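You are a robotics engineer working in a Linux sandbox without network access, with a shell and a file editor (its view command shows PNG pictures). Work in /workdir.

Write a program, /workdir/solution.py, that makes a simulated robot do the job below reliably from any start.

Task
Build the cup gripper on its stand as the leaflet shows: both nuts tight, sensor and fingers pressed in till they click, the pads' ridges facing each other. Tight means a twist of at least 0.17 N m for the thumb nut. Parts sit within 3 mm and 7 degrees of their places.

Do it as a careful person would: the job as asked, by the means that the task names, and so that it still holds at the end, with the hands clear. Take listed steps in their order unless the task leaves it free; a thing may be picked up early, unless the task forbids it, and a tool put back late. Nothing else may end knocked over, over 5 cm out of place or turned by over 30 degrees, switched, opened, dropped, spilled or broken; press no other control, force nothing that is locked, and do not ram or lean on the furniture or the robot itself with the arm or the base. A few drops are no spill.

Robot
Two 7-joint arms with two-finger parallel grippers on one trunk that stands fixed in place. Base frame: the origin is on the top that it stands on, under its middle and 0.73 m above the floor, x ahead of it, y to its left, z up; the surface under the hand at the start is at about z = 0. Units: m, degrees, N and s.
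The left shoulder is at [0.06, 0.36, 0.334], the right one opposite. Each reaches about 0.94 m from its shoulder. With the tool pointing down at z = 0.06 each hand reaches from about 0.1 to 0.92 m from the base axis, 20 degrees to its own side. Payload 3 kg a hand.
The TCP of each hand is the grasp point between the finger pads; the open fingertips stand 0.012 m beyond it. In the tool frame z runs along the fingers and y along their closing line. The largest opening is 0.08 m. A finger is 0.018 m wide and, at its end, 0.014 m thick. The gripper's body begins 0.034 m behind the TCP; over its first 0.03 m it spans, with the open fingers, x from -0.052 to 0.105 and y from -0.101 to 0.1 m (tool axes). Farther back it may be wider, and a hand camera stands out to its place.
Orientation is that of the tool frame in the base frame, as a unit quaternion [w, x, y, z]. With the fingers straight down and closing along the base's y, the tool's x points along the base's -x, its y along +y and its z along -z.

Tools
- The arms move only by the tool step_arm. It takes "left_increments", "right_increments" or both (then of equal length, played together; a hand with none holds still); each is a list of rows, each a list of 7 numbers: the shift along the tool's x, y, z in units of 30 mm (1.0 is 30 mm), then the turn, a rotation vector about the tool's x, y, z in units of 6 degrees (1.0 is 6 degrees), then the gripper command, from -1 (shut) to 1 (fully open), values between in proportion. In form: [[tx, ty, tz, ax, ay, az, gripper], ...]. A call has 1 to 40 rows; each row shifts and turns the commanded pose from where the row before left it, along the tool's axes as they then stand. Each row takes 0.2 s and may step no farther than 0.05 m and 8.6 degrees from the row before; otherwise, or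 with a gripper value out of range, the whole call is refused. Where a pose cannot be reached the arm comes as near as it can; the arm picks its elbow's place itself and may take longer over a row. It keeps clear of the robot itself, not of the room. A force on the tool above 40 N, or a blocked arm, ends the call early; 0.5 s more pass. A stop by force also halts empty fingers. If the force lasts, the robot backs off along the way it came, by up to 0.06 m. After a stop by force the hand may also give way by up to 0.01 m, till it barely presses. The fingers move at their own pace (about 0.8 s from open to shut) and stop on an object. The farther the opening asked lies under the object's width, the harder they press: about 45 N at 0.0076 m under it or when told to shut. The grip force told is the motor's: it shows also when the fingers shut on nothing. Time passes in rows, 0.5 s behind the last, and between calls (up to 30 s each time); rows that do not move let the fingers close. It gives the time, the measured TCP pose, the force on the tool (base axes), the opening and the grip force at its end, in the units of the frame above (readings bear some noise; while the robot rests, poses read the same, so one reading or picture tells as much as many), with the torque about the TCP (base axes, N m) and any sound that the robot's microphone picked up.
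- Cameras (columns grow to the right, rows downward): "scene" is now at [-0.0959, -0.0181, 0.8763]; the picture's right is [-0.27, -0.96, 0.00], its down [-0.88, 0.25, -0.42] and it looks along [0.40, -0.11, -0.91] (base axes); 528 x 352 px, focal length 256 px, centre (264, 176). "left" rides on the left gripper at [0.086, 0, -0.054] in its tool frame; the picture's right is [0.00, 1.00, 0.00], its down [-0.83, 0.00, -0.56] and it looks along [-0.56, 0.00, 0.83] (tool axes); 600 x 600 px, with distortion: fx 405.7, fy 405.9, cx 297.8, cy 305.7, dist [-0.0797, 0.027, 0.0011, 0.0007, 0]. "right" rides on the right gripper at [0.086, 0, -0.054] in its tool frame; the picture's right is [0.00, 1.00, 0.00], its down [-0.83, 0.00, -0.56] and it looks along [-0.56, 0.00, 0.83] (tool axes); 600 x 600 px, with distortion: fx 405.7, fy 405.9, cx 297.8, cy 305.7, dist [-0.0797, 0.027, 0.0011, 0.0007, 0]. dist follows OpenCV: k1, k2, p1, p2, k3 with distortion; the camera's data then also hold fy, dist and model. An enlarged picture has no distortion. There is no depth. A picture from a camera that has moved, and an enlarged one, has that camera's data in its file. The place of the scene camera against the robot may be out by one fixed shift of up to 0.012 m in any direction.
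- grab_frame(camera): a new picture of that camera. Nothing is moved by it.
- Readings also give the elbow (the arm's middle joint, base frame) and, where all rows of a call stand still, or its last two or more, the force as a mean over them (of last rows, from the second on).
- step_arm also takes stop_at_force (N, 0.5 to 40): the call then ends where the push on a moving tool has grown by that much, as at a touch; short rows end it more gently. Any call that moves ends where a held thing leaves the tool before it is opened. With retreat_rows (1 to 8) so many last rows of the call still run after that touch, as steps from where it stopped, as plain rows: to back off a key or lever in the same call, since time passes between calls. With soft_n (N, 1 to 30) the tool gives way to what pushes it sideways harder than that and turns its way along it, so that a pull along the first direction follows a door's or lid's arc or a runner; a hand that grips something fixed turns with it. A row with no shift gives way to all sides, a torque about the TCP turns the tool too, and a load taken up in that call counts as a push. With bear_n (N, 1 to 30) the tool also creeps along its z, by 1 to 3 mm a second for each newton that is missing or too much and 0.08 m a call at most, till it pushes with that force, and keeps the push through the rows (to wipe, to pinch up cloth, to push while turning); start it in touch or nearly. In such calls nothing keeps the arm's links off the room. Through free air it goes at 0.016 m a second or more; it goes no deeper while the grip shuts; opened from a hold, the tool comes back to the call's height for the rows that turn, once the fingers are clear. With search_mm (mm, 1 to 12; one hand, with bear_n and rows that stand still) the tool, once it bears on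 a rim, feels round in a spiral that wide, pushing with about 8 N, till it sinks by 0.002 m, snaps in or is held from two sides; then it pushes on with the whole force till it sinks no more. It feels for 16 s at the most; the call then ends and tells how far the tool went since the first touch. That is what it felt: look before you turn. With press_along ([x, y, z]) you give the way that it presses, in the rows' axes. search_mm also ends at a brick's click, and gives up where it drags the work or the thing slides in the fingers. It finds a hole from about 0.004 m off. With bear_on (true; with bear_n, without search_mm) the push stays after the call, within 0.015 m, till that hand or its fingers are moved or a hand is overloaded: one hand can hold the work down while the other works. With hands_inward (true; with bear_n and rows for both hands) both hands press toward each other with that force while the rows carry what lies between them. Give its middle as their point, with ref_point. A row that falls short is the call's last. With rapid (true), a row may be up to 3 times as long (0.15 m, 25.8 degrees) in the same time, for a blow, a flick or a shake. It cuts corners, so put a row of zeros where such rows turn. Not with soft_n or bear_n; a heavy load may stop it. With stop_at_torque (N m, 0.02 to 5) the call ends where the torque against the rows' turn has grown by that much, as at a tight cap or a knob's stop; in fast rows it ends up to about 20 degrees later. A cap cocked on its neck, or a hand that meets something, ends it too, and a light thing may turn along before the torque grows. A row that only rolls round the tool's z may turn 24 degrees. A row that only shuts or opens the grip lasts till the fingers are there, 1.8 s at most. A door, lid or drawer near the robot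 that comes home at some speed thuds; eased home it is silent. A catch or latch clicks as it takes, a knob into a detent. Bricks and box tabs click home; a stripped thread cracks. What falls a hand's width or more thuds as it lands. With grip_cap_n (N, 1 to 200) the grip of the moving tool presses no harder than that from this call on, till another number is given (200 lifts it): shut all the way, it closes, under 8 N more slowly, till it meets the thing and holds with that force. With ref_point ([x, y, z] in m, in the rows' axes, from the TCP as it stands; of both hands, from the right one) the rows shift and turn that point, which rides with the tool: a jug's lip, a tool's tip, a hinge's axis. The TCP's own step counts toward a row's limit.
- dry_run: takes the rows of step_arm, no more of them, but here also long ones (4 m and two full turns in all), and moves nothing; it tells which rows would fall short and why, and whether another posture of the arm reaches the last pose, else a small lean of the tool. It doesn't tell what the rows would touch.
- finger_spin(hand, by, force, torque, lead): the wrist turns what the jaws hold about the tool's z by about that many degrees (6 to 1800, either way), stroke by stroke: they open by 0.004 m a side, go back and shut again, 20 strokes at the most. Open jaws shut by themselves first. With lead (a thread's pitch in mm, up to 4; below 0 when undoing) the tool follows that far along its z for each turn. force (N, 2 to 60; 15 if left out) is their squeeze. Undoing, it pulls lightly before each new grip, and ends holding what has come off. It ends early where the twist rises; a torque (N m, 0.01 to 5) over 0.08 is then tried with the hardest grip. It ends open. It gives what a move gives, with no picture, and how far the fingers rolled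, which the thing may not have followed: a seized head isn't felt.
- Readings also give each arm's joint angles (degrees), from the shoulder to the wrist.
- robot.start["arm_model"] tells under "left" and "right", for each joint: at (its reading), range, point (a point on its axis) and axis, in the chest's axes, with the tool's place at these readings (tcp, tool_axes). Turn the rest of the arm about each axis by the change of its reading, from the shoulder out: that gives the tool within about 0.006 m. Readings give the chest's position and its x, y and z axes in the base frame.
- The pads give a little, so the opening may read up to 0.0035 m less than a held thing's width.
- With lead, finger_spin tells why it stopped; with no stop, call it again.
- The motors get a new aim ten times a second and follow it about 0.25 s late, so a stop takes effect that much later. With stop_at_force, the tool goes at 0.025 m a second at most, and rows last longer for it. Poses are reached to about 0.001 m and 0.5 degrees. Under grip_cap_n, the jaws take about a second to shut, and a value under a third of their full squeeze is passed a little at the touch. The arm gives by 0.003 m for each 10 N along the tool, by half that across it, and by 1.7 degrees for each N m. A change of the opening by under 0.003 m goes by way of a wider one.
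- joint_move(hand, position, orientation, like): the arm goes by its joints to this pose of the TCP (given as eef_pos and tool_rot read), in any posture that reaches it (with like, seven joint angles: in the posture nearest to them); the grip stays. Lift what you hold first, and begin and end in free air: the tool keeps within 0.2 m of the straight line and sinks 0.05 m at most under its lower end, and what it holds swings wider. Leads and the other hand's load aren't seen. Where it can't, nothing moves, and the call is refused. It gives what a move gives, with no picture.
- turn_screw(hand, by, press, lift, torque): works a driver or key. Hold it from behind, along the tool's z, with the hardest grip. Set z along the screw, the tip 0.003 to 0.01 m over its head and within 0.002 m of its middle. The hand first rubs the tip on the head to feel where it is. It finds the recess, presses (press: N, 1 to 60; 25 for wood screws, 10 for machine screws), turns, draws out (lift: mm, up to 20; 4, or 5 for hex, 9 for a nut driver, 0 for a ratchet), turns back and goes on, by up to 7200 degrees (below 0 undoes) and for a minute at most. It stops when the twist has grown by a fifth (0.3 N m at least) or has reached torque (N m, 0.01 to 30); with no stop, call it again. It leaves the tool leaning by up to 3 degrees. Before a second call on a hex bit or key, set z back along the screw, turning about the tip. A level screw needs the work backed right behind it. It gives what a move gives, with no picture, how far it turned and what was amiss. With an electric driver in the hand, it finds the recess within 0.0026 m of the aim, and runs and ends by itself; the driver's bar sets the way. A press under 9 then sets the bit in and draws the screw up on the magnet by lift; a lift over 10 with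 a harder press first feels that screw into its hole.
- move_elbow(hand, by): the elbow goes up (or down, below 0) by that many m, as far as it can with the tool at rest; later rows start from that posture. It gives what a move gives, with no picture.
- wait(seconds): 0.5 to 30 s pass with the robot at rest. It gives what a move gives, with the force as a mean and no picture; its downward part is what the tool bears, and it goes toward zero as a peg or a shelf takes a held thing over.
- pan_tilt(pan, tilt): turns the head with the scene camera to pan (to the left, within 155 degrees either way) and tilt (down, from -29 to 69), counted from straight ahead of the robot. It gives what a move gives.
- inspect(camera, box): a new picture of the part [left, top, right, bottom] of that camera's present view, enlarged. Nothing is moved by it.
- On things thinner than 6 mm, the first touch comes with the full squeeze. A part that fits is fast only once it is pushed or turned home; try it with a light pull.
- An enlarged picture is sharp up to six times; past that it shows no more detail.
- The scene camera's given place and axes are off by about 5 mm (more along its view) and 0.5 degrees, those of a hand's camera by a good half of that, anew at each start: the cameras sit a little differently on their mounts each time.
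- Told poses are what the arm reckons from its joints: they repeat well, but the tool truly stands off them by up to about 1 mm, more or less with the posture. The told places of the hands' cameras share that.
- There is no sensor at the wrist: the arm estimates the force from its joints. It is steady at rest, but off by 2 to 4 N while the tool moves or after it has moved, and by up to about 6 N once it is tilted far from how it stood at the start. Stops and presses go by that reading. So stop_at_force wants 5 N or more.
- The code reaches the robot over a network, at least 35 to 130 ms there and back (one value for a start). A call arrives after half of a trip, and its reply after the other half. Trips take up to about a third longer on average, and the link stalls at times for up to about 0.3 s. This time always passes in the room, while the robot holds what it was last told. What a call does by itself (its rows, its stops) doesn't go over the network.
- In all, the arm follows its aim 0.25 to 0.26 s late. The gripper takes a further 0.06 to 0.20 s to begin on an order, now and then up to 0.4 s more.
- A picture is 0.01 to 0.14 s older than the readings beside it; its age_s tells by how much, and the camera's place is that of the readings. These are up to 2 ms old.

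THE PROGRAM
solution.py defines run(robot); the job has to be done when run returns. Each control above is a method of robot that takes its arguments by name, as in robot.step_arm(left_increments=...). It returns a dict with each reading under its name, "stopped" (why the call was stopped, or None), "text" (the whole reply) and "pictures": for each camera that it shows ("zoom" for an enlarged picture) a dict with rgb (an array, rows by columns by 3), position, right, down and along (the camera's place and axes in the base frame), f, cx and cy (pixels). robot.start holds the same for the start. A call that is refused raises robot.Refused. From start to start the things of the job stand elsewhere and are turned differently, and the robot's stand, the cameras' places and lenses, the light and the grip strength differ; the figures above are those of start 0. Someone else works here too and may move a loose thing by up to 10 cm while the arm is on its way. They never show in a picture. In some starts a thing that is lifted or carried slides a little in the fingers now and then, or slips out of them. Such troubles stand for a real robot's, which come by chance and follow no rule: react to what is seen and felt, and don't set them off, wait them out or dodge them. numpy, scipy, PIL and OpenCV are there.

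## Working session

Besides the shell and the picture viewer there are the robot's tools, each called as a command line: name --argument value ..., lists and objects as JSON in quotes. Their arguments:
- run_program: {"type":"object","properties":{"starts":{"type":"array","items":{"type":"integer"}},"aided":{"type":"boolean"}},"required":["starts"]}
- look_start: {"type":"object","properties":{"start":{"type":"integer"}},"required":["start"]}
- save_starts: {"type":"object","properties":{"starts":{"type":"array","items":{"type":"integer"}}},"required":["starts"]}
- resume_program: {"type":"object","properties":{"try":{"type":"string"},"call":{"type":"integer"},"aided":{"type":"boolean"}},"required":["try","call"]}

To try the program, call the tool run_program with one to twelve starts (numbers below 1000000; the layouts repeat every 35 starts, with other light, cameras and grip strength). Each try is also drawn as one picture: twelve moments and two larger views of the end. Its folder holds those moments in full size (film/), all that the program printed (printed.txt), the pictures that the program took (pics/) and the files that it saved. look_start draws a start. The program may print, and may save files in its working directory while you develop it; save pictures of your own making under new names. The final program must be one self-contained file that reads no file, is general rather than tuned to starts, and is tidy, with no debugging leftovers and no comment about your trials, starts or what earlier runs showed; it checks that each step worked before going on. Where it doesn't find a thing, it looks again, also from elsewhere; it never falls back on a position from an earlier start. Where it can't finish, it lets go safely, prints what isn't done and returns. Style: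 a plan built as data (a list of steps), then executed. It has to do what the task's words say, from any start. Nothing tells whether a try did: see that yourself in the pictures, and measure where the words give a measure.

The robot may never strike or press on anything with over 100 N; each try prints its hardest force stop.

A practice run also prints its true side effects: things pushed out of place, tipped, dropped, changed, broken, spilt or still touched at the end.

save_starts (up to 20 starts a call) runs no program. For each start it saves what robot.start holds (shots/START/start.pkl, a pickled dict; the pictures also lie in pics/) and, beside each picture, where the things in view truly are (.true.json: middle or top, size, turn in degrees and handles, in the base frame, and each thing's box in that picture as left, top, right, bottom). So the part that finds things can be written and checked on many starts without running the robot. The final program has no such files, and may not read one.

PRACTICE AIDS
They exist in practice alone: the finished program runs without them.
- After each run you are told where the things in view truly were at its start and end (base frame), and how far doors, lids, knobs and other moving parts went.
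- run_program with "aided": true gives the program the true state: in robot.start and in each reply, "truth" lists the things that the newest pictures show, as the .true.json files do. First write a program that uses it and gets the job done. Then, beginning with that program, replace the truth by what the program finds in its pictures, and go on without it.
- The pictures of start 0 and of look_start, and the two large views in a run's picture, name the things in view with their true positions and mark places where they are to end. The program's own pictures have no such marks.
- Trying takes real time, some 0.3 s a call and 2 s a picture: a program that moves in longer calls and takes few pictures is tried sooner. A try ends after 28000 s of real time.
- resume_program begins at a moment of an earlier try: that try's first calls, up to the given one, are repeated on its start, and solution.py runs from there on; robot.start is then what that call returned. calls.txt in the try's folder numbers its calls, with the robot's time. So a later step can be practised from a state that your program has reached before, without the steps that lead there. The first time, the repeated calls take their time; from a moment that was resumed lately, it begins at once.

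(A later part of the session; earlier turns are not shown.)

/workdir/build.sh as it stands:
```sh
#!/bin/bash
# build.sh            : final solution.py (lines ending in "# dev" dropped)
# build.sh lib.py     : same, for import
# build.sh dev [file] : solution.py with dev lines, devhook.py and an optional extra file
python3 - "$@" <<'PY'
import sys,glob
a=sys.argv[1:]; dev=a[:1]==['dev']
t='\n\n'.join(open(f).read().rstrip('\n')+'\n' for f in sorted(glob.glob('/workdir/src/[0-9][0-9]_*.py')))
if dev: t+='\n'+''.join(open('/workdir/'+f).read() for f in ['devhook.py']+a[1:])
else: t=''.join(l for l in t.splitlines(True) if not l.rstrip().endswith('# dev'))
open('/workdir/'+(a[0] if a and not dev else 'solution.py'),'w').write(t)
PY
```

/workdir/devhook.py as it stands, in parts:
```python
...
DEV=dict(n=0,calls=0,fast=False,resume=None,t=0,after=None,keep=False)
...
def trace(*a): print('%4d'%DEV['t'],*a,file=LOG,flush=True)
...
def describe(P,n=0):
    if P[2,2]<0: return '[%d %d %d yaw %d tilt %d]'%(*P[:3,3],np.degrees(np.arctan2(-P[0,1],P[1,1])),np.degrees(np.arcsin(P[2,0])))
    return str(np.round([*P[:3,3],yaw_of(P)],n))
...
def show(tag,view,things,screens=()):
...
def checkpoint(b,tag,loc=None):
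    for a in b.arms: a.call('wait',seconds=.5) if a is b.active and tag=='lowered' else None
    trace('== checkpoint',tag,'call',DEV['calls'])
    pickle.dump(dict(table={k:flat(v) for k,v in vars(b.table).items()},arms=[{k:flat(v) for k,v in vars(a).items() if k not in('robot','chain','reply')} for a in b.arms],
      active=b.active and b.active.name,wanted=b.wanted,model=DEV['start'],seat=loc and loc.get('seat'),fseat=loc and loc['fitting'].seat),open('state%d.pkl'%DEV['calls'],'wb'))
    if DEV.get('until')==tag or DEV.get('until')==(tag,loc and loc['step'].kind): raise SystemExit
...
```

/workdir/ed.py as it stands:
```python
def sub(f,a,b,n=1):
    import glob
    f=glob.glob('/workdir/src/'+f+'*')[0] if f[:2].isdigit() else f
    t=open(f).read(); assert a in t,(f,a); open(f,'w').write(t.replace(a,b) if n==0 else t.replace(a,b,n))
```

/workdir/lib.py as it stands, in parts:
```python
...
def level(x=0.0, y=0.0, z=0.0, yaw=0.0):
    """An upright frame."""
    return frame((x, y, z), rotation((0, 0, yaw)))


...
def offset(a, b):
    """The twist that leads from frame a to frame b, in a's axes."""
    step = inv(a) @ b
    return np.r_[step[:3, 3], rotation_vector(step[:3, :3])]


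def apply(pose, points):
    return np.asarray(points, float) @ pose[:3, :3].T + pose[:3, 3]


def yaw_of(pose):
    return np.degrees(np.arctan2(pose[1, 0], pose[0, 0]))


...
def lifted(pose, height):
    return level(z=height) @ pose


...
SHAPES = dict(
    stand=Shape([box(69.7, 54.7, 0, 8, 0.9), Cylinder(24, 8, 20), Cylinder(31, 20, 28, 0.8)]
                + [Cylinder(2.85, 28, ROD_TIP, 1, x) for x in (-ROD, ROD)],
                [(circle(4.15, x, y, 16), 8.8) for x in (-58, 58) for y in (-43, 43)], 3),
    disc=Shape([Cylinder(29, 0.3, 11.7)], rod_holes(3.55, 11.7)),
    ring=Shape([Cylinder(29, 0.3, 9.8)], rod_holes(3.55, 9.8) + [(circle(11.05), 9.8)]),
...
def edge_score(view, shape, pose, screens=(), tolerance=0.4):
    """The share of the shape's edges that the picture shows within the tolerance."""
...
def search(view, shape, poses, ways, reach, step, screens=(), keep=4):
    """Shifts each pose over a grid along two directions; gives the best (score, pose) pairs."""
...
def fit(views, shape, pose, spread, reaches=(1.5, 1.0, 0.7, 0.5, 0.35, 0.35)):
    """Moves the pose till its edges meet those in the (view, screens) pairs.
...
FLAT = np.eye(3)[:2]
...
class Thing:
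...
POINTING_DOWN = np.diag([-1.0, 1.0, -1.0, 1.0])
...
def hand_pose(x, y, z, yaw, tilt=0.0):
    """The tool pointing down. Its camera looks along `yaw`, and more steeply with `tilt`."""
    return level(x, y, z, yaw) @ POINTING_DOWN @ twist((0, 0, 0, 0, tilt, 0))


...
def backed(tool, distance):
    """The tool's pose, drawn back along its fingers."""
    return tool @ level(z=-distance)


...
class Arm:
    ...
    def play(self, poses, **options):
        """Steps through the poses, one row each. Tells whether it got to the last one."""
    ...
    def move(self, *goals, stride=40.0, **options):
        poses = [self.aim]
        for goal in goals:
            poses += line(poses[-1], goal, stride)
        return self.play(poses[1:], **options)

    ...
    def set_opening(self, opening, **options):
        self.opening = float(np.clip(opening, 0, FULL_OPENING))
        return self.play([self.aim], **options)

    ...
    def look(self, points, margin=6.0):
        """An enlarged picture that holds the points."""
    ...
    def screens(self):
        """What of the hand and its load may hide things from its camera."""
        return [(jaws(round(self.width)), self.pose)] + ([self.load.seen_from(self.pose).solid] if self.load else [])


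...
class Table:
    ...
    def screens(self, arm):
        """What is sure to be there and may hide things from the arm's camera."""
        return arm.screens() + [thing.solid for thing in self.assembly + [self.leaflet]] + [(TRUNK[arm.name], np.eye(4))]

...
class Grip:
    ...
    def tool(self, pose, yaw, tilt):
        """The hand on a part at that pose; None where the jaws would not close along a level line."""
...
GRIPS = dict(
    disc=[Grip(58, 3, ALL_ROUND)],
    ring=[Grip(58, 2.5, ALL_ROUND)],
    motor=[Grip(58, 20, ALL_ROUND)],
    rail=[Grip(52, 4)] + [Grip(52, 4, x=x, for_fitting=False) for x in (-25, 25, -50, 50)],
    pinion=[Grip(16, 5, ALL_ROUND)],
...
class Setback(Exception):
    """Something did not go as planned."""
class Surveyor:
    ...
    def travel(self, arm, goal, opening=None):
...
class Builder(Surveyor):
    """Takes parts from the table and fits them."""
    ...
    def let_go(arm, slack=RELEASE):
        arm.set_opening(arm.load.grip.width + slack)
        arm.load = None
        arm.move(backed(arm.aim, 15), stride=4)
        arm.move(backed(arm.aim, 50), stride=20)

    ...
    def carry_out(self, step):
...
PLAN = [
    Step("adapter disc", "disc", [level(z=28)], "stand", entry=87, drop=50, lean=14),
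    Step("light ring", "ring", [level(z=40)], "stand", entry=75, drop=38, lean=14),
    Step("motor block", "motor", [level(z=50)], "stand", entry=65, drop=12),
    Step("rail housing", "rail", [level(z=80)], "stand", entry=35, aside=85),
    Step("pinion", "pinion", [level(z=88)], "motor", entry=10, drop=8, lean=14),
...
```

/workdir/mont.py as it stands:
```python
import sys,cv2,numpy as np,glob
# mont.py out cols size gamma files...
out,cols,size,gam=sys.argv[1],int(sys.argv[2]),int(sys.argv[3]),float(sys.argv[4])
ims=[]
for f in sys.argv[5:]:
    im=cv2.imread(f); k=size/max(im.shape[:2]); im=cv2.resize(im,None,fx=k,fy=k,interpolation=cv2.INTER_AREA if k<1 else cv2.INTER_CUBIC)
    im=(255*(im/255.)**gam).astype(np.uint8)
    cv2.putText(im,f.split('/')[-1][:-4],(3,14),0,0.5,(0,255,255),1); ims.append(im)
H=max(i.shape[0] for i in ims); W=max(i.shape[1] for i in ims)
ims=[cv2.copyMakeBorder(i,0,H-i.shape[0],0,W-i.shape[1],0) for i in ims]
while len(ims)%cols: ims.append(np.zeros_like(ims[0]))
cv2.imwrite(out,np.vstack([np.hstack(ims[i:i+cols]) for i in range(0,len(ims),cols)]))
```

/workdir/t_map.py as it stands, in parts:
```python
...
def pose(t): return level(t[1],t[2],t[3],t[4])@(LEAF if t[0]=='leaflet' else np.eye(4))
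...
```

```bash
cd /workdir; grep -v '  #' runs/018_start0/log.txt | cut -c1-700
```

```text
 648 start [359 -169 131 yaw -89 tilt 1] z 131.9 j7 -16.0 w 21.8 [-1.7  4.5  8.7] [0.01, 0.15, 0.02] None
 648 time: 648.3
left_eef_pos: [0.3599, -0.1695, 0.1319]
left_tool_rot: [-0.006, 0.703, 0.711, 0.01]
left_contact_force: [-1.7, 4.5, 8.7]
left_mean force: [-1.68, 4.65, 8.59]
left_ft_torque: [0.01, 0.15, 0.02]
left_width: 0.0218
left_gripper_force: 45.1
left_joint angles: [35.9, 29.1, 25.8, 113.0, -19.4, 43.1, -16.0]
left_elbow: [0.2161, 0.2032, 0.574]
right_eef_pos: [0.2673, -0.7229, 0.3807]
right_tool_rot: [0.001, 0.502, 0.865, 0.001]
right_contact_force: [-0.2, 1.2, -0.2]
right_mean force: [-0.31, 1.11, -0.21]
right_ft_torque: [-0.1, -0.07, 0.22]
right_width: 0.043
right_gripper_force: 0.1
right_joint angles: [-32.0, -27.3, -24.9, 136.4, -11.8, 69.1, 10.2]
right_elbow: [-0.0251, -0.348, 0.6491]
chest position: [0.0001, -0.0, 0.334]
chest axes: [[1.0, 0.0, 0.0001], [0.0, 1.0, 0.0], [-0.0001, 0.0, 1.0]]
head pan, tilt: [0.1, 65.1]
 648 ['stopped', 'text', 'time', 'left_eef_pos', 'left_tool_rot', 'left_contact_force', 'left_mean force', 'left_ft_torque', 'left_width', 'left_gripper_force', 'left_joint angles', 'left_elbow', 'right_eef_pos', 'right_tool_rot', 'right_contact_force', 'right_mean force', 'right_ft_torque', 'right_width', 'right_gripper_force', 'right_joint angles', 'right_elbow', 'chest position', 'chest axes', 'head pan, tilt', 'pictures']
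 667 spin [359 -170 131 yaw 89 tilt 0] z 131.1 j7 -180.6 w 35.4 [ 0.   0.7 -0.7] [-0.07, 0.03, 0.04] None
 667  | 0.043
right_gripper_force: 0.0
right_joint angles: [-32.0, -27.3, -24.9, 136.4, -11.8, 69.1, 10.2]
right_elbow: [-0.0251, -0.348, 0.6491]
chest position: [0.0001, -0.0, 0.334]
chest axes: [[1.0, 0.0, 0.0], [0.0, 1.0, 0.0], [0.0, 0.0, 1.0]]
head pan, tilt: [0.1, 65.1]
fingers rolled: 360.0
strokes: 3
 668 nut [ 0.52 -0.26  3.26  0.01  0.04  0.  ] 0.8157801397142418
 697 spin [359 -169 130 yaw 89 tilt 0] z 130.7 j7 -180.9 w 35.4 [-0.5  0.9  0.1] [-0.17, -0.1, -0.03] None
 697  | 
 698 nut [ 0.49 -0.28  2.18  0.02  0.02 -0.  ] 0.8290208905303973
 726 spin [359 -170 130 yaw 89 tilt 0] z 130.6 j7 -181.0 w 35.2 [-0.9  1.4  2.1] [-0.2, 0.07, 0.0] None
 726  | 
 727 nut [ 0.46 -0.3   1.04  0.01  0.02 -0.  ] 0.8132948188019632
 756 spin [359 -169 130 yaw 89 tilt 0] z 130.2 j7 -181.2 w 35.2 [-1.2  1.   0. ] [-0.07, 0.01, -0.08] None
 756  | 
 757 nut [ 0.44 -0.32 -0.06  0.01  0.02 -0.  ] 0.8256904899596857
 787 spin [359 -170 130 yaw 89 tilt 0] z 130.5 j7 -181.3 w 35.6 [0.6 0.6 1.4] [0.01, 0.29, 0.13] None
 787  | 
 788 nut [ 0.52 -0.21 -0.3  -0.03  0.04  0.  ] 0.9055120762508551
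 820 spin [359 -170 131 yaw 89 tilt 0] z 131.4 j7 -180.8 w 34.4 [0.4 0.8 0.5] [-0.08, -0.01, -0.06] None
 820  | 
 821 nut [ 0.75  0.1  -0.13  0.03  0.01  0.  ] 0.9335551522206261
 853 spin [359 -169 132 yaw 90 tilt 0] z 132.3 j7 -180.5 w 34.4 [-0.8  0.8 -0.6] [-0.13, 0.02, -0.08] None
 853  | 
 854 nut [ 0.72  0.06 -0.11  0.03  0.01  0.  ] 0.9076492254801825
 885 spin [359 -169 132 yaw 89 tilt 0] z 132.8 j7 -180.5 w 34.4 [-0.4  1.3  1.7] [-0.04, 0.02, 0.04] None
 885  | 
 886 nut [ 0.71  0.1  -0.06  0.03  0.02  0.  ] 0.876956648857699
 886 end 539
```

```bash
cd /workdir && ls runs/018_start0; tail -26 runs/018_start0/calls.txt; python3 mont.py v/a.png 4 400 1.0 runs/018_start0/o00*.jpg
```

```text
calls.txt
film
film.png
log.txt
o001_spin_nut.jpg
o001_spin_nut.pkl
o002_spin_nut.jpg
o002_spin_nut.pkl
o003_spin_nut.jpg
o003_spin_nut.pkl
o004_spin_nut.jpg
o004_spin_nut.pkl
o005_spin_nut.jpg
o005_spin_nut.pkl
o006_spin_nut.jpg
o006_spin_nut.pkl
o007_spin_nut.jpg
o007_spin_nut.pkl
o008_spin_nut.jpg
o008_spin_nut.pkl
pics
printed.txt
solution.py
514 647.2 s wait
515 648.3 s wait
516 667.6 s finger_spin
517 668.6 s wait
518 668.7 s inspect
519 697.2 s finger_spin
520 698.3 s wait
521 698.3 s inspect
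522 726.8 s finger_spin
523 727.8 s wait
524 727.9 s inspect
525 756.6 s finger_spin
526 757.7 s wait
527 757.7 s inspect
528 787.7 s finger_spin
529 788.7 s wait
530 788.8 s inspect
531 820.0 s finger_spin
532 821.0 s wait
533 821.1 s inspect
534 853.1 s finger_spin
535 854.2 s wait
536 854.2 s inspect
537 885.1 s finger_spin
538 886.1 s wait
539 886.2 s inspect
```

View /workdir/v/a.png

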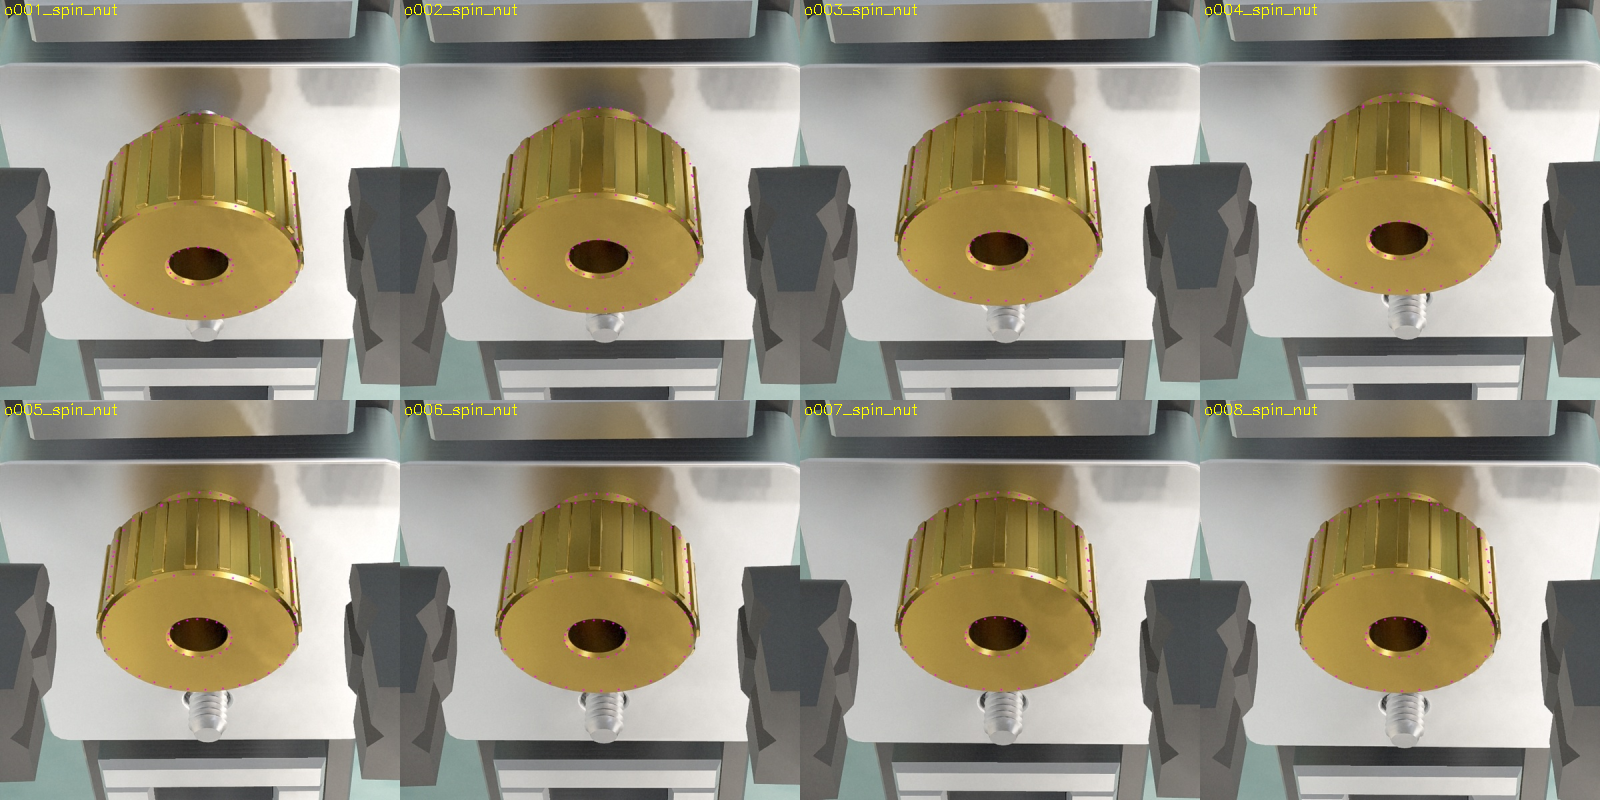

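```bash
cd /workdir && cat > x.py <<'E'
def after(b):
    arm=b.active; seat=b.S['seat']
    def rep(tag):
        trace(tag,describe(arm.pose),'z %.1f'%arm.pose[2,3],'j7',arm.joints[6],'w %.1f'%arm.width,arm.reply[arm.name+'_gripper_force'],arm.force,arm.reply[arm.name+'_ft_torque'],(arm.reply['stopped'] or '')[:150],arm.text.split('head pan')[1][20:])
    def height():
        v=arm.look(apply(seat,SHAPES['nut'].corners),8)
        g=search(v,SHAPES['nut'],[lifted(seat,h) for h in np.arange(-1,5,.5)],FLAT,0.5,0.5,arm.screens()[:1])
        p=fit([(v,arm.screens()[:1])],SHAPES['nut'],g[0][1],(.3,.3,3,.3,.3,0)); trace('nut',offset(seat,p),edge_score(v,SHAPES['nut'],p,arm.screens()[:1]))
        show('spin',v,[Thing('nut',p)],arm.screens()[:1])
    def roll(base,a,c,step,**o):
        n=int(np.ceil(abs(c-a)/step)); return arm.play([base@level(yaw=y) for y in np.linspace(a,c,n+1)[1:]],**o)
    base=arm.aim
    roll(base,0,55,22,grip_cap_n=15); rep('first')
    arm.load=None
    yaw=np.degrees(np.arctan2(-base[0,1],base[1,1]))
    for i in range(16):
        arm.set_opening(28)
        base=hand_pose(*seat[:2,3],seat[2,3]+17+max(0,4-.33*i),yaw)
        roll(base,55,-55,22); rep(' back')
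        if i%2==1: height()
        arm.set_opening(0); rep(' shut')
        roll(lifted(base,-1),-55,55,22,stop_at_torque=0.2); rep('fwd %d'%i)
        if arm.reply['stopped']: base=base
    arm.set_opening(28); arm.move(base@level(yaw=-55)); rep('back')
    for a in range(-53,-44,2): arm.play([base@level(yaw=a)]); rep('free')
    checkpoint(b,'snug')
    arm.set_opening(0,grip_cap_n=200); rep('shut'); height()
    for a in range(-43,10,2):
        arm.play([base@level(yaw=a)]); rep('tight %d'%a)
        if a%8==1: height()
        if abs(arm.reply[arm.name+'_ft_torque'][2])>.7: break
    arm.set_opening(28); rep('open'); height()
    raise SystemExit
DEV.update(fast=True,keep=True,resume=('017_start0',514),after=after)
E
./build.sh dev x.py
```

```text
(no output)
```

resume_program --try "017_start0" --call 514

```text
start 0: the program crashed; ended at 650 s after 3 calls; force stops 0; side effects: none; picture: runs/019_start0/film.png
truly, at the start (base frame, m): adapter disc middle [0.175, 0.194, 0.006], turned 123.0 degrees; light ring middle [0.119, -0.137, 0.005], turned -163.0 degrees; motor block middle [0.263, 0.143, 0.024], turned -89.0 degrees; rail housing middle [0.371, 0.05, 0.009], turned -68.0 degrees; cover plate middle [0.368, 0.192, 0.005], turned -87.0 degrees; toothed slide middle [0.348, -0.486, 0.011], turned 99.0 degrees; end stop middle [0.454, 0.116, 0.011], turned -168.0 degrees; toothed slide middle [0.254, -0.212, 0.011], turned -82.0 degrees; end stop middle [0.495, 0.157, 0.011], turned -41.0 degrees; cup pad middle [0.317, -0.329, 0.017], turned 147.0 degrees; thumb nut middle [0.451, -0.126, 0.008], turned 8.0 degrees; gripper finger middle [0.426, -0.29, 0.048], turned -80.0 degrees; thumb nut middle [0.488, -0.027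, 0.008], turned -160.0 degrees; gripper finger middle [0.448, -0.412, 0.048], turned -80.0 degrees; leaflet middle [0.662, -0.052, 0.133], turned -95.0 degrees; parts holder middle [0.437, -0.351, 0.012], turned -80.0 degrees
truly, at the end (base frame, m): motor block middle [0.36, -0.15, 0.074], turned 90.0 degrees; rail housing middle [0.36, -0.149, 0.089], turned -89.0 degrees; cover plate middle [0.36, -0.15, 0.104], turned -90.0 degrees; pinion middle [0.36, -0.15, 0.093], turned 166.0 degrees; toothed slide middle [0.36, -0.134, 0.099], turned 91.0 degrees; end stop middle [0.361, -0.222, 0.099], turned -89.0 degrees; cup pad middle [0.073, -0.479, 0.017], turned 161.0 degrees; toothed slide middle [0.36, -0.165, 0.099], turned -89.0 degrees; end stop middle [0.359, -0.076, 0.099], turned -89.0 degrees; cup pad middle [0.317, -0.329, 0.017], turned 147.0 degrees; thumb nut middle [0.451, -0.126, 0.008], turned 8.0 degrees; gripper finger middle [0.426, -0.29, 0.048], turned -80.0 degrees; thumb nut middle [0.36, -0.17, 0.121], turned 84.0 degrees; gripper finger middle [0.448, -0.412, 0.048], turned -80.0 degrees; parts holder middle [0.437, -0.351, 0.012], turned -80.0 degrees; leaflet middle [0.662, -0.052, 0.133], turned -95.0 degrees
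Traceback (most recent call last):
  File "solution.py", line 1812, in run
    if DEV['after']: DEV['after'](b)
                     ~~~~~~~~~~~~^^^
  File "solution.py", line 1835, in after
    roll(base,55,-55,22); rep(' back')
    ~~~~^^^^^^^^^^^^^^^^
  File "solution.py", line 1827, in roll
    n=int(np.ceil(abs(c-a)/step)); return arm.play([base@level(yaw=y) for y in np.linspace(a,c,n+1)[1:]],**o)
                                          ~~~~~~~~^^^^^^^^^^^^^^^^^^^^^^^^^^^^^^^^^^^^^^^^^^^^^^^^^^^^^^^^^^^
  File "solution.py", line 864, in play
    stopped = self.call("step_arm", **self.rows(some), **options)["stopped"]
              ~~~~~~~~~^^^^^^^^^^^^^^^^^^^^^^^^^^^^^^^^^^^^^^^^^^
  File "solution.py", line 853, in call
    return self.read(getattr(self.robot, control)(**arguments))
                     ~~~~~~~~~~~~~~~~~~~~~~~~~~~~^^^^^^^^^^^^^
  File "solution.py", line 1779, in f
    DEV['calls']+=1; r=getattr(s.r,name)(**k); DEV['t']=r.get('time',DEV['t']); return r
                       ~~~~~~~~~~~~~~~~~^^^^^
Refused: row 1 steps farther than a row can; nothing moved
```

```bash
cd /workdir; grep -v '  #' runs/019_start0/log.txt | cut -c1-250
```

```text
 648 first [360 -169 131 yaw -144 tilt 1] z 131.6 j7 -66.1 w 22.4 15.9 [-2.   4.5  8.2] [-0.21, -0.11, 0.03]  
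 649 end 517
```

```bash
cd /workdir && python3 - <<'E'
from ed import sub
sub('x.py',"return arm.play([base@level(yaw=y) for y in np.linspace(a,c,n+1)[1:]],**o)","return arm.play([base@level(yaw=y) for y in np.linspace(a,c,n+1)],**o)")
E
./build.sh dev x.py
```

```text
(no output)
```

resume_program --try "017_start0" --call 514

```text
start 0: the program crashed; ended at 731 s after 63 calls; force stops 0; side effects: none; picture: runs/020_start0/film.png
truly, at the start (base frame, m): adapter disc middle [0.175, 0.194, 0.006], turned 123.0 degrees; light ring middle [0.119, -0.137, 0.005], turned -163.0 degrees; motor block middle [0.263, 0.143, 0.024], turned -89.0 degrees; rail housing middle [0.371, 0.05, 0.009], turned -68.0 degrees; cover plate middle [0.368, 0.192, 0.005], turned -87.0 degrees; toothed slide middle [0.348, -0.486, 0.011], turned 99.0 degrees; end stop middle [0.454, 0.116, 0.011], turned -168.0 degrees; toothed slide middle [0.254, -0.212, 0.011], turned -82.0 degrees; end stop middle [0.495, 0.157, 0.011], turned -41.0 degrees; cup pad middle [0.317, -0.329, 0.017], turned 147.0 degrees; thumb nut middle [0.451, -0.126, 0.008], turned 8.0 degrees; gripper finger middle [0.426, -0.29, 0.048], turned -80.0 degrees; thumb nut middle [0.488, -0.027, 0.008], turned -160.0 degrees; gripper finger middle [0.448, -0.412, 0.048], turned -80.0 degrees; leaflet middle [0.662, -0.052, 0.133], turned -95.0 degrees; parts holder middle [0.437, -0.351, 0.012], turned -80.0 degrees
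truly, at the end (base frame, m): motor block middle [0.36, -0.15, 0.074], turned 90.0 degrees; rail housing middle [0.36, -0.149, 0.089], turned -89.0 degrees; cover plate middle [0.36, -0.15, 0.104], turned -90.0 degrees; pinion middle [0.36, -0.15, 0.093], turned 166.0 degrees; toothed slide middle [0.36, -0.134, 0.099], turned 91.0 degrees; end stop middle [0.361, -0.222, 0.099], turned -89.0 degrees; cup pad middle [0.073, -0.479, 0.017], turned 161.0 degrees; toothed slide middle [0.36, -0.165, 0.099], turned -89.0 degrees; end stop middle [0.359, -0.076, 0.099], turned -89.0 degrees; cup pad middle [0.317, -0.329, 0.017], turned 147.0 degrees; thumb nut middle [0.451, -0.126, 0.008], turned 8.0 degrees; gripper finger middle [0.426, -0.29, 0.048], turned -80.0 degrees; thumb nut middle [0.36, -0.17, 0.117], turned -83.0 degrees; gripper finger middle [0.448, -0.412, 0.048], turned -80.0 degrees; parts holder middle [0.437, -0.351, 0.012], turned -80.0 degrees; leaflet middle [0.662, -0.052, 0.133], turned -95.0 degrees
Traceback (most recent call last):
  File "solution.py", line 1812, in run
    if DEV['after']: DEV['after'](b)
                     ~~~~~~~~~~~~^^^
  File "solution.py", line 1835, in after
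    roll(base,55,-55,22); rep(' back')
    ~~~~^^^^^^^^^^^^^^^^
  File "solution.py", line 1827, in roll
    n=int(np.ceil(abs(c-a)/step)); return arm.play([base@level(yaw=y) for y in np.linspace(a,c,n+1)],**o)
                                          ~~~~~~~~^^^^^^^^^^^^^^^^^^^^^^^^^^^^^^^^^^^^^^^^^^^^^^^^^^^^^^^
  File "solution.py", line 864, in play
    stopped = self.call("step_arm", **self.rows(some), **options)["stopped"]
              ~~~~~~~~~^^^^^^^^^^^^^^^^^^^^^^^^^^^^^^^^^^^^^^^^^^
  File "solution.py", line 853, in call
    return self.read(getattr(self.robot, control)(**arguments))
                     ~~~~~~~~~~~~~~~~~~~~~~~~~~~~^^^^^^^^^^^^^
  File "solution.py", line 1779, in f
    DEV['calls']+=1; r=getattr(s.r,name)(**k); DEV['t']=r.get('time',DEV['t']); return r
                       ~~~~~~~~~~~~~~~~~^^^^^
Refused: row 1 steps farther than a row can; nothing moved
```

```bash
cd /workdir; grep -v '  #' runs/020_start0/log.txt | cut -c1-200 | sed 's/\[3[56][0-9] -1[67][0-9] 1[0-9]* //' | grep -v ' shut'
```

```text
 648 first yaw -144 tilt 1] z 131.6 j7 -66.1 w 22.4 15.9 [-2.8  6.3  8.2] [-0.37, -0.12, 0.22]  
 651  back yaw -34 tilt 0] z 131.7 j7 33.5 w 28.4 0.1 [-0.5  0.4  0.7] [0.05, 0.06, -0.09]  
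 655 fwd 0 yaw -145 tilt 0] z 131.1 j7 -67.2 w 22.4 12.7 [2.9 0.8 2.4] [0.08, 0.0, -0.01]  
 657  back yaw -34 tilt 0] z 130.5 j7 33.7 w 28.4 0.0 [-0.7  0.2  1. ] [0.01, 0.01, 0.1]  
 658 nut [-0.26 -0.54  4.32  0.03 -0.01  0.  ] 0.9186887980771077
 662 fwd 1 yaw -145 tilt 0] z 131.0 j7 -66.9 w 22.2 13.3 [2.2 1.3 1.6] [-0.18, 0.13, -0.01]  
 664  back yaw -34 tilt 0] z 130.4 j7 33.5 w 28.2 0.1 [-1.7  0.5  0.2] [-0.09, -0.09, -0.1]  
 667 fwd 2 yaw -145 tilt 0] z 130.1 j7 -66.9 w 22.0 12.5 [ 2.5  0.  -0.3] [-0.17, -0.23, -0.05]  
 670  back yaw -34 tilt 0] z 130.7 j7 33.6 w 28.0 0.1 [-1.8  0.4  1.2] [-0.08, -0.02, -0.14]  
 671 nut [-0.25 -0.59  3.77  0.02  0.    0.  ] 0.9672001337105087
 675 fwd 3 yaw -145 tilt 0] z 130.4 j7 -67.1 w 21.6 13.0 [3.4 1.5 1.7] [-0.11, -0.13, -0.07]  
 678  back yaw -34 tilt 0] z 130.2 j7 33.9 w 27.6 0.1 [0.  1.  1.3] [-0.07, -0.07, -0.01]  
 682 fwd 4 yaw -145 tilt 0] z 129.7 j7 -67.3 w 21.6 12.1 [ 2.4 -0.4  1.2] [-0.1, -0.09, 0.1]  
 684  back yaw -33 tilt 0] z 130.1 j7 34.3 w 27.6 0.0 [-1.2 -0.3  0.8] [-0.01, -0.12, 0.09]  
 685 nut [-0.26 -0.5   3.03  0.03 -0.02  0.  ] 0.9250072888525799
 689 fwd 5 yaw -144 tilt 0] z 129.5 j7 -66.7 w 21.6 12.5 [1.8 1.2 1.5] [-0.17, -0.08, 0.18]  
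 692  back yaw -34 tilt 0] z 130.0 j7 34.3 w 27.6 0.1 [-1.2  0.8  2.4] [-0.04, 0.2, -0.09]  
 695 fwd 6 yaw -145 tilt 0] z 129.2 j7 -66.9 w 21.6 13.5 [-0.7  2.1  3.2] [-0.09, -0.12, 0.15]  
 698  back yaw -34 tilt 0] z 129.2 j7 33.9 w 27.6 0.0 [-1.8  0.7  1.2] [-0.02, -0.08, -0.1]  
 699 nut [-0.25 -0.55  2.44  0.03 -0.04  0.  ] 0.9387145829014379
 703 fwd 7 yaw -145 tilt 0] z 128.8 j7 -67.0 w 21.6 12.9 [2.  0.5 3.2] [-0.1, 0.13, -0.13]  
 706  back yaw -34 tilt 0] z 128.6 j7 33.6 w 27.6 0.1 [-0.8  0.4  0.6] [-0.1, 0.18, 0.18]  
 708 fwd 8 yaw -145 tilt 0] z 128.4 j7 -67.1 w 21.6 13.0 [3.8 1.4 2.7] [-0.12, 0.24, -0.06]  
 711  back yaw -34 tilt 0] z 128.4 j7 33.8 w 27.6 0.2 [-1.9  0.5  0.6] [-0.13, -0.15, -0.01]  
 712 nut [-0.27 -0.5   1.8   0.03 -0.02  0.  ] 0.9298235557952945
 716 fwd 9 yaw -145 tilt 0] z 128.1 j7 -66.9 w 21.6 13.2 [ 2.4  0.6 -0.4] [-0.21, -0.07, -0.05]  
 719  back yaw -33 tilt 0] z 127.9 j7 34.1 w 27.6 0.0 [-1.6  1.7  1.4] [-0.18, -0.12, -0.05]  
 722 fwd 10 yaw -144 tilt 0] z 127.8 j7 -66.7 w 21.6 13.5 [5.2 0.3 3.3] [0.12, 0.31, -0.09]  
 725  back yaw -34 tilt 0] z 127.9 j7 33.6 w 27.6 0.0 [-0.2  0.   0.9] [-0.21, 0.19, 0.18]  
 726 nut [-0.25 -0.49  1.52  0.02 -0.02  0.  ] 0.945204714782709
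 729    stop left stopped in row 4 (left hand): the torque grew by the amount asked; the commanded pose is now the measured one [  0.06   0.18  -2.3    0.08   0.15 -61.92]
 729 fwd 11 yaw -82 tilt 0] z 127.6 j7 -10.5 w 21.6 13.7 [0.6 1.3 1.5] [-0.06, -0.02, 0.03] stopped in row 4 (left hand): the torque grew by the amount asked; the commanded pose is now t
 730 end 577
```

```bash
cd /workdir && cat > x.py <<'E'
def after(b):
    arm=b.active; seat=b.S['seat']
    def rep(tag):
        trace(tag,'z %.1f'%arm.pose[2,3],'w %.1f'%arm.width,arm.reply[arm.name+'_gripper_force'],arm.force,arm.reply[arm.name+'_ft_torque'],(arm.reply['stopped'] or '')[:150],arm.text.split('head pan')[1][20:100].replace('\n','|'))
    def truth():
        r=arm.robot.inspect(camera=arm.name,box=[200,200,400,400]); T=r.get('truth')
        trace('   truth',[t for t in T if 'nut' in str(t)][:1] if isinstance(T,list) else str(T)[:500])
    def roll(base,a,c,step,**o):
        n=int(np.ceil(abs(c-a)/step)); return arm.play([base@level(yaw=y) for y in np.linspace(a,c,n+1)],**o)
    base=arm.aim
    roll(base,0,55,22,grip_cap_n=15); rep('first')
    arm.load=None
    yaw=np.degrees(np.arctan2(-base[0,1],base[1,1]))
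    for i in range(17):
        arm.set_opening(28)
        base=hand_pose(*seat[:2,3],seat[2,3]+17+max(0,4-.33*i),yaw)
        roll(base,55,-55,22)
        arm.set_opening(0)
        roll(lifted(base,-1),-55,55,22)
        if i>9: rep('fwd %d'%i); truth()
    base=lifted(base,-1)
    for cap in (15,25,35,200):
        arm.set_opening(28); roll(base,55,-55,22); rep('back'); checkpoint(b,'snug')
        arm.set_opening(0,grip_cap_n=cap); rep('shut %d'%cap); Z=[]
        for a in np.linspace(-55,55,11)[1:]:
            arm.play([base@level(yaw=a)]); Z.append(arm.reply[arm.name+'_ft_torque'][2])
            if 'crack' in arm.text: rep('crack')
        trace(Z,np.mean(Z[2:])); rep('end'); truth()
    arm.set_opening(28); rep('open'); truth()
    raise SystemExit
DEV.update(fast=True,keep=True,resume=('017_start0',514),after=after)
E
./build.sh dev x.py
```

```text
(no output)
```

resume_program --try "017_start0" --call 514 --aided true

```text
start 0: the program ran to its end; ended at 801 s after 134 calls; force stops 0; side effects: none; picture: runs/021_start0/film.png
truly, at the start (base frame, m): adapter disc middle [0.175, 0.194, 0.006], turned 123.0 degrees; light ring middle [0.119, -0.137, 0.005], turned -163.0 degrees; motor block middle [0.263, 0.143, 0.024], turned -89.0 degrees; rail housing middle [0.371, 0.05, 0.009], turned -68.0 degrees; cover plate middle [0.368, 0.192, 0.005], turned -87.0 degrees; toothed slide middle [0.348, -0.486, 0.011], turned 99.0 degrees; end stop middle [0.454, 0.116, 0.011], turned -168.0 degrees; toothed slide middle [0.254, -0.212, 0.011], turned -82.0 degrees; end stop middle [0.495, 0.157, 0.011], turned -41.0 degrees; cup pad middle [0.317, -0.329, 0.017], turned 147.0 degrees; thumb nut middle [0.451, -0.126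, 0.008], turned 8.0 degrees; gripper finger middle [0.426, -0.29, 0.048], turned -80.0 degrees; thumb nut middle [0.488, -0.027, 0.008], turned -160.0 degrees; gripper finger middle [0.448, -0.412, 0.048], turned -80.0 degrees; leaflet middle [0.662, -0.052, 0.133], turned -95.0 degrees; parts holder middle [0.437, -0.351, 0.012], turned -80.0 degrees
truly, at the end (base frame, m): adapter disc middle [0.36, -0.15, 0.034], turned 88.0 degrees; light ring middle [0.361, -0.15, 0.045], turned -90.0 degrees; motor block middle [0.36, -0.15, 0.074], turned 90.0 degrees; rail housing middle [0.36, -0.149, 0.089], turned -89.0 degrees; cover plate middle [0.36, -0.15, 0.103], turned -90.0 degrees; pinion middle [0.36, -0.15, 0.093], turned 166.0 degrees; toothed slide middle [0.36, -0.135, 0.099], turned 91.0 degrees; end stop middle [0.361, -0.222, 0.099], turned -89.0 degrees; cup pad middle [0.073, -0.479, 0.017], turned 161.0 degrees; toothed slide middle [0.361, -0.165, 0.099], turned -89.0 degrees; end stop middle [0.359, -0.076, 0.099], turned -89.0 degrees; cup pad middle [0.317, -0.329, 0.017], turned 147.0 degrees; thumb nut middle [0.451, -0.126, 0.008], turned 8.0 degrees; gripper finger middle [0.426, -0.29, 0.048], turned -80.0 degrees; thumb nut middle [0.36, -0.17, 0.116], turned -87.0 degrees; gripper finger middle [0.448, -0.412, 0.048], turned -80.0 degrees
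```

```bash
cd /workdir; grep -v '  #' runs/021_start0/log.txt | cut -c1-260
```

```text
 648 first z 131.6 w 22.4 15.9 [-2.8  6.3  8.2] [-0.37, -0.12, 0.22]  
 713 fwd 10 z 127.9 w 21.6 13.0 [2.6 0.1 2.9] [0.06, 0.04, 0.09]  
 713    truth [{'name': 'thumb nut', 'centre': [0.451, -0.126, 0.008], 'size': [0.023, 0.022, 0.016], 'yaw': 8.0, 'tilt': 0, 'foot_top_z': [0.0, 0.016]}]
 719 fwd 11 z 127.7 w 21.6 13.4 [2.9 1.5 3.5] [-0.07, 0.13, -0.08]  
 719    truth [{'name': 'thumb nut', 'centre': [0.451, -0.126, 0.008], 'size': [0.023, 0.022, 0.016], 'yaw': 8.0, 'tilt': 0, 'foot_top_z': [0.0, 0.016]}]
 725 fwd 12 z 127.2 w 21.6 13.4 [-1.5  1.6  2.4] [-0.11, -0.07, 0.1]  
 725    truth [{'name': 'thumb nut', 'centre': [0.451, -0.126, 0.008], 'size': [0.023, 0.022, 0.016], 'yaw': 8.0, 'tilt': 0, 'foot_top_z': [0.0, 0.016]}]
 730 fwd 13 z 127.1 w 21.6 13.0 [ 2.9 -0.1  0.9] [-0.3, -0.01, -0.13]  
 730    truth [{'name': 'thumb nut', 'centre': [0.451, -0.126, 0.008], 'size': [0.023, 0.022, 0.016], 'yaw': 8.0, 'tilt': 0, 'foot_top_z': [0.0, 0.016]}]
 737 fwd 14 z 127.5 w 22.4 14.3 [0.6 1.3 5.1] [-0.06, 0.01, -0.09]  
 737    truth [{'name': 'thumb nut', 'centre': [0.451, -0.126, 0.008], 'size': [0.023, 0.022, 0.016], 'yaw': 8.0, 'tilt': 0, 'foot_top_z': [0.0, 0.016]}]
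 743 fwd 15 z 127.1 w 22.4 14.3 [2.3 0.4 3.2] [-0.07, 0.05, -0.05]  
 743    truth [{'name': 'thumb nut', 'centre': [0.451, -0.126, 0.008], 'size': [0.023, 0.022, 0.016], 'yaw': 8.0, 'tilt': 0, 'foot_top_z': [0.0, 0.016]}]
 750 fwd 16 z 127.5 w 22.4 15.0 [0.2 0.3 2.3] [0.13, 0.06, 0.21]  
 750    truth [{'name': 'thumb nut', 'centre': [0.451, -0.126, 0.008], 'size': [0.023, 0.022, 0.016], 'yaw': 8.0, 'tilt': 0, 'foot_top_z': [0.0, 0.016]}]
 753 back z 126.5 w 28.2 0.0 [-1.5  1.6  1.1] [-0.29, -0.17, 0.01]  
 753 == checkpoint snug call 592
 755 shut 15 z 126.6 w 22.0 13.7 [-1.7  0.9  0.6] [-0.09, -0.13, 0.02]  
 762 [0.2, 0.03, 0.14, 0.13, 0.03, -0.13, 0.01, 0.03, -0.05, 0.18] 0.0425
 762 end z 127.2 w 22.2 15.1 [0.4 1.9 0.3] [-0.03, 0.08, 0.18]  
 762    truth [{'name': 'thumb nut', 'centre': [0.451, -0.126, 0.008], 'size': [0.023, 0.022, 0.016], 'yaw': 8.0, 'tilt': 0, 'foot_top_z': [0.0, 0.016]}]
 766 back z 126.6 w 28.2 0.1 [-1.   0.6  0.9] [-0.08, 0.07, 0.18]  
 766 == checkpoint snug call 606
 767 shut 25 z 126.6 w 21.8 21.5 [-2.3  0.4  1.3] [-0.1, -0.04, 0.07]  
 776 [0.09, 0.02, 0.1, 0.2, 0.12, -0.1, 0.37, 0.09, -0.03, 0.04] 0.09875
 776 end z 126.8 w 21.6 22.9 [-1.4  1.9  2.7] [-0.14, -0.09, 0.04]  
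 776    truth [{'name': 'thumb nut', 'centre': [0.451, -0.126, 0.008], 'size': [0.023, 0.022, 0.016], 'yaw': 8.0, 'tilt': 0, 'foot_top_z': [0.0, 0.016]}]
 779 back z 127.0 w 27.6 0.0 [-1.8  1.2  0.8] [-0.37, -0.07, -0.01]  
 779 == checkpoint snug call 620
 780 shut 35 z 127.0 w 21.2 30.6 [-0.2 -0.1  0.9] [-0.28, 0.08, 0.26]  
 788 [0.4, 0.08, 0.09, 0.43, 0.23, 0.24, 0.5, 0.34, 0.32, 0.13] 0.28500000000000003
 788 end z 127.3 w 21.4 30.4 [-0.3  2.2  0.4] [-0.18, -0.11, 0.13]  
 788    truth [{'name': 'thumb nut', 'centre': [0.451, -0.126, 0.008], 'size': [0.023, 0.022, 0.016], 'yaw': 8.0, 'tilt': 0, 'foot_top_z': [0.0, 0.016]}]
 791 back z 127.3 w 28.4 0.2 [-1.   2.8  1. ] [-0.27, -0.12, -0.12]  
 791 == checkpoint snug call 634
 792 shut 200 z 126.3 w 21.2 45.3 [-0.9 -0.5  0.7] [-0.13, 0.17, 0.08]  
 799 [0.53, 0.51, 0.17, 0.32, 0.52, 0.27, 0.12, 0.42, 0.32, 0.18] 0.29000000000000004
 799 end z 126.7 w 21.8 45.0 [0.2 1.3 0.1] [-0.14, -0.08, 0.18]  
 799    truth [{'name': 'thumb nut', 'centre': [0.451, -0.126, 0.008], 'size': [0.023, 0.022, 0.016], 'yaw': 8.0, 'tilt': 0, 'foot_top_z': [0.0, 0.016]}]
 800 open z 126.6 w 27.8 0.0 [-0.3  0.1  0.4] [0.05, 0.1, -0.1]  
 800    truth [{'name': 'thumb nut', 'centre': [0.451, -0.126, 0.008], 'size': [0.023, 0.022, 0.016], 'yaw': 8.0, 'tilt': 0, 'foot_top_z': [0.0, 0.016]}]
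 800 end 648
```

```bash
cd /workdir
python3 - <<'E'
from ed import sub
sub('40','''    def set_opening(''','''    def roll(self, centre, angle):
        """Moves the hand's axis onto that of `centre`, and rolls it to that angle from it."""
        now = yaw_of(inv(centre) @ self.aim)
        angles = np.linspace(now, angle, 1 + int(np.ceil(abs(angle - now) / 23)))
        return self.play([centre @ level(yaw=each) for each in angles])

    def set_opening(''')
sub('40','''        self.text = reply["text"]
''','''        self.torque = np.array(reply[self.name + "_ft_torque"])
        self.text = reply["text"]
''')
sub('75','''    def verify(''','''    # ---- fastening

    def stroke(self, arm, centre, readings=1):
        """Grips the nut anew and turns it clockwise. Gives the twists that were read on the way."""
        done = (arm.set_opening(NUT_OPENING) and arm.roll(centre, -STROKE) and arm.set_opening(0)
                and arm.width > NUT_OPENING - 9)
        twists = []
        for angle in np.linspace(-STROKE, STROKE, readings + 1)[1:]:
            if not (done and arm.roll(lifted(centre, -1), angle)):
                raise Setback("the nut could not be turned")
            twists.append(arm.torque[2])
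        return twists

    def tighten(self, arm, centre):
        """Turns the nut till the fingers slip on it. The twist reads so unsteadily that only a mean of many counts."""
        strokes = []
        for _ in range(12):
            strokes.append(self.stroke(arm, centre, 10))
            trace("  twist", np.round(np.mean(strokes[-1]), 2), np.array(strokes[-1]))  # dev
            if len(strokes) > 1 and min(np.mean(strokes[-2:]), np.mean(strokes[-2]) + 0.05) > TIGHT:
                return
        raise Setback("the nut does not get tight")

    def screw_down(self, arm, step, seat):
        centre = GRIPS["nut"][0].tool(seat, yaw_of(inv(seat) @ arm.aim @ POINTING_DOWN), 0)
        arm.roll(arm.aim, STROKE)
        for _ in range(RUN_DOWN):
            self.stroke(arm, centre)
        self.tighten(arm, centre)
        arm.set_opening(NUT_OPENING)
        arm.roll(centre, 0)

    def verify(''')
sub('75','ATTEMPTS = 10\n','ATTEMPTS = 10\nTIGHT = 0.17\nSTROKE = 55.0\nRUN_DOWN = 14\nNUT_OPENING = 28.0\n')
sub('80','entry=6, snap=6, lean=3)','entry=6, snap=3.6, lean=3,\n         fasten=Builder.screw_down, rolls=(-STROKE, STROKE))')
E
cat > x.py <<'E'
def after(b):
    arm=b.active; seat=b.S['seat']; step=PLAN[8]
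    b.screw_down(arm,step,seat); b.let_go(arm); b.verify(arm,step,b.S['fseat'])
    def truth(tag):
        r=arm.robot.inspect(camera=arm.name,box=[100,100,500,500]); trace('   truth',tag,[(t['name'],t['centre'],t['yaw']) for t in r.get('truth') if t['centre'][2]>.1 and t['name'][0] in 'tc'])
    truth('one')
    b.carry_out(step); arm=b.active; truth('two')
    for s in step.seats*2:
        P=b.table.stand@s; centre=min((GRIPS['nut'][0].tool(P,y,0) for y in (0,180)),key=lambda c:norm(offset(c,arm.aim)[3:]))
        b.travel(arm,backed(centre,50),NUT_OPENING); arm.move(centre,stride=10,stop_at_force=10)
        b.tighten(arm,centre); arm.set_opening(NUT_OPENING); arm.roll(centre,0); arm.move(backed(centre,50)); truth('again')
DEV.update(fast=True,keep=True,resume=('017_start0',514),after=after,until=('lowered','sensor'))
E
./build.sh dev x.py
```

```text
(no output)
```

resume_program --try "017_start0" --call 514 --aided true

```text
start 0: the program ran to its end; ended at 1830 s after 1169 calls; force stops 0; side effects: grip nut is still touched; grip sensor is still touched; picture: runs/022_start0/film.png
truly, at the start (base frame, m): adapter disc middle [0.175, 0.194, 0.006], turned 123.0 degrees; light ring middle [0.119, -0.137, 0.005], turned -163.0 degrees; motor block middle [0.263, 0.143, 0.024], turned -89.0 degrees; rail housing middle [0.371, 0.05, 0.009], turned -68.0 degrees; cover plate middle [0.368, 0.192, 0.005], turned -87.0 degrees; toothed slide middle [0.348, -0.486, 0.011], turned 99.0 degrees; end stop middle [0.454, 0.116, 0.011], turned -168.0 degrees; toothed slide middle [0.254, -0.212, 0.011], turned -82.0 degrees; end stop middle [0.495, 0.157, 0.011], turned -41.0 degrees; cup pad middle [0.317, -0.329, 0.017], turned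 147.0 degrees; thumb nut middle [0.451, -0.126, 0.008], turned 8.0 degrees; gripper finger middle [0.426, -0.29, 0.048], turned -80.0 degrees; thumb nut middle [0.488, -0.027, 0.008], turned -160.0 degrees; gripper finger middle [0.448, -0.412, 0.048], turned -80.0 degrees; leaflet middle [0.662, -0.052, 0.133], turned -95.0 degrees; parts holder middle [0.437, -0.351, 0.012], turned -80.0 degrees
truly, at the end (base frame, m): rail housing middle [0.36, -0.149, 0.089], turned -89.0 degrees; cover plate middle [0.36, -0.15, 0.103], turned -90.0 degrees; pinion middle [0.36, -0.15, 0.093], turned 166.0 degrees; toothed slide middle [0.36, -0.134, 0.099], turned 91.0 degrees; end stop middle [0.361, -0.222, 0.099], turned -89.0 degrees; cup pad middle [0.073, -0.479, 0.017], turned 161.0 degrees; toothed slide middle [0.361, -0.165, 0.099], turned -89.0 degrees; end stop middle [0.359, -0.076, 0.099], turned -89.0 degrees; cup pad middle [0.317, -0.329, 0.017], turned 147.0 degrees; thumb nut middle [0.36, -0.13, 0.116], turned -172.0 degrees; gripper finger middle [0.426, -0.29, 0.048], turned -80.0 degrees; thumb nut middle [0.36, -0.17, 0.116], turned -93.0 degrees; gripper finger middle [0.448, -0.412, 0.048], turned -80.0 degrees; cup sensor middle [0.36, -0.149, 0.118], turned -99.0 degrees; parts holder middle [0.437, -0.351, 0.012], turned -80.0 degrees; leaflet middle [0.662, -0.052, 0.133], turned -95.0 degrees
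```

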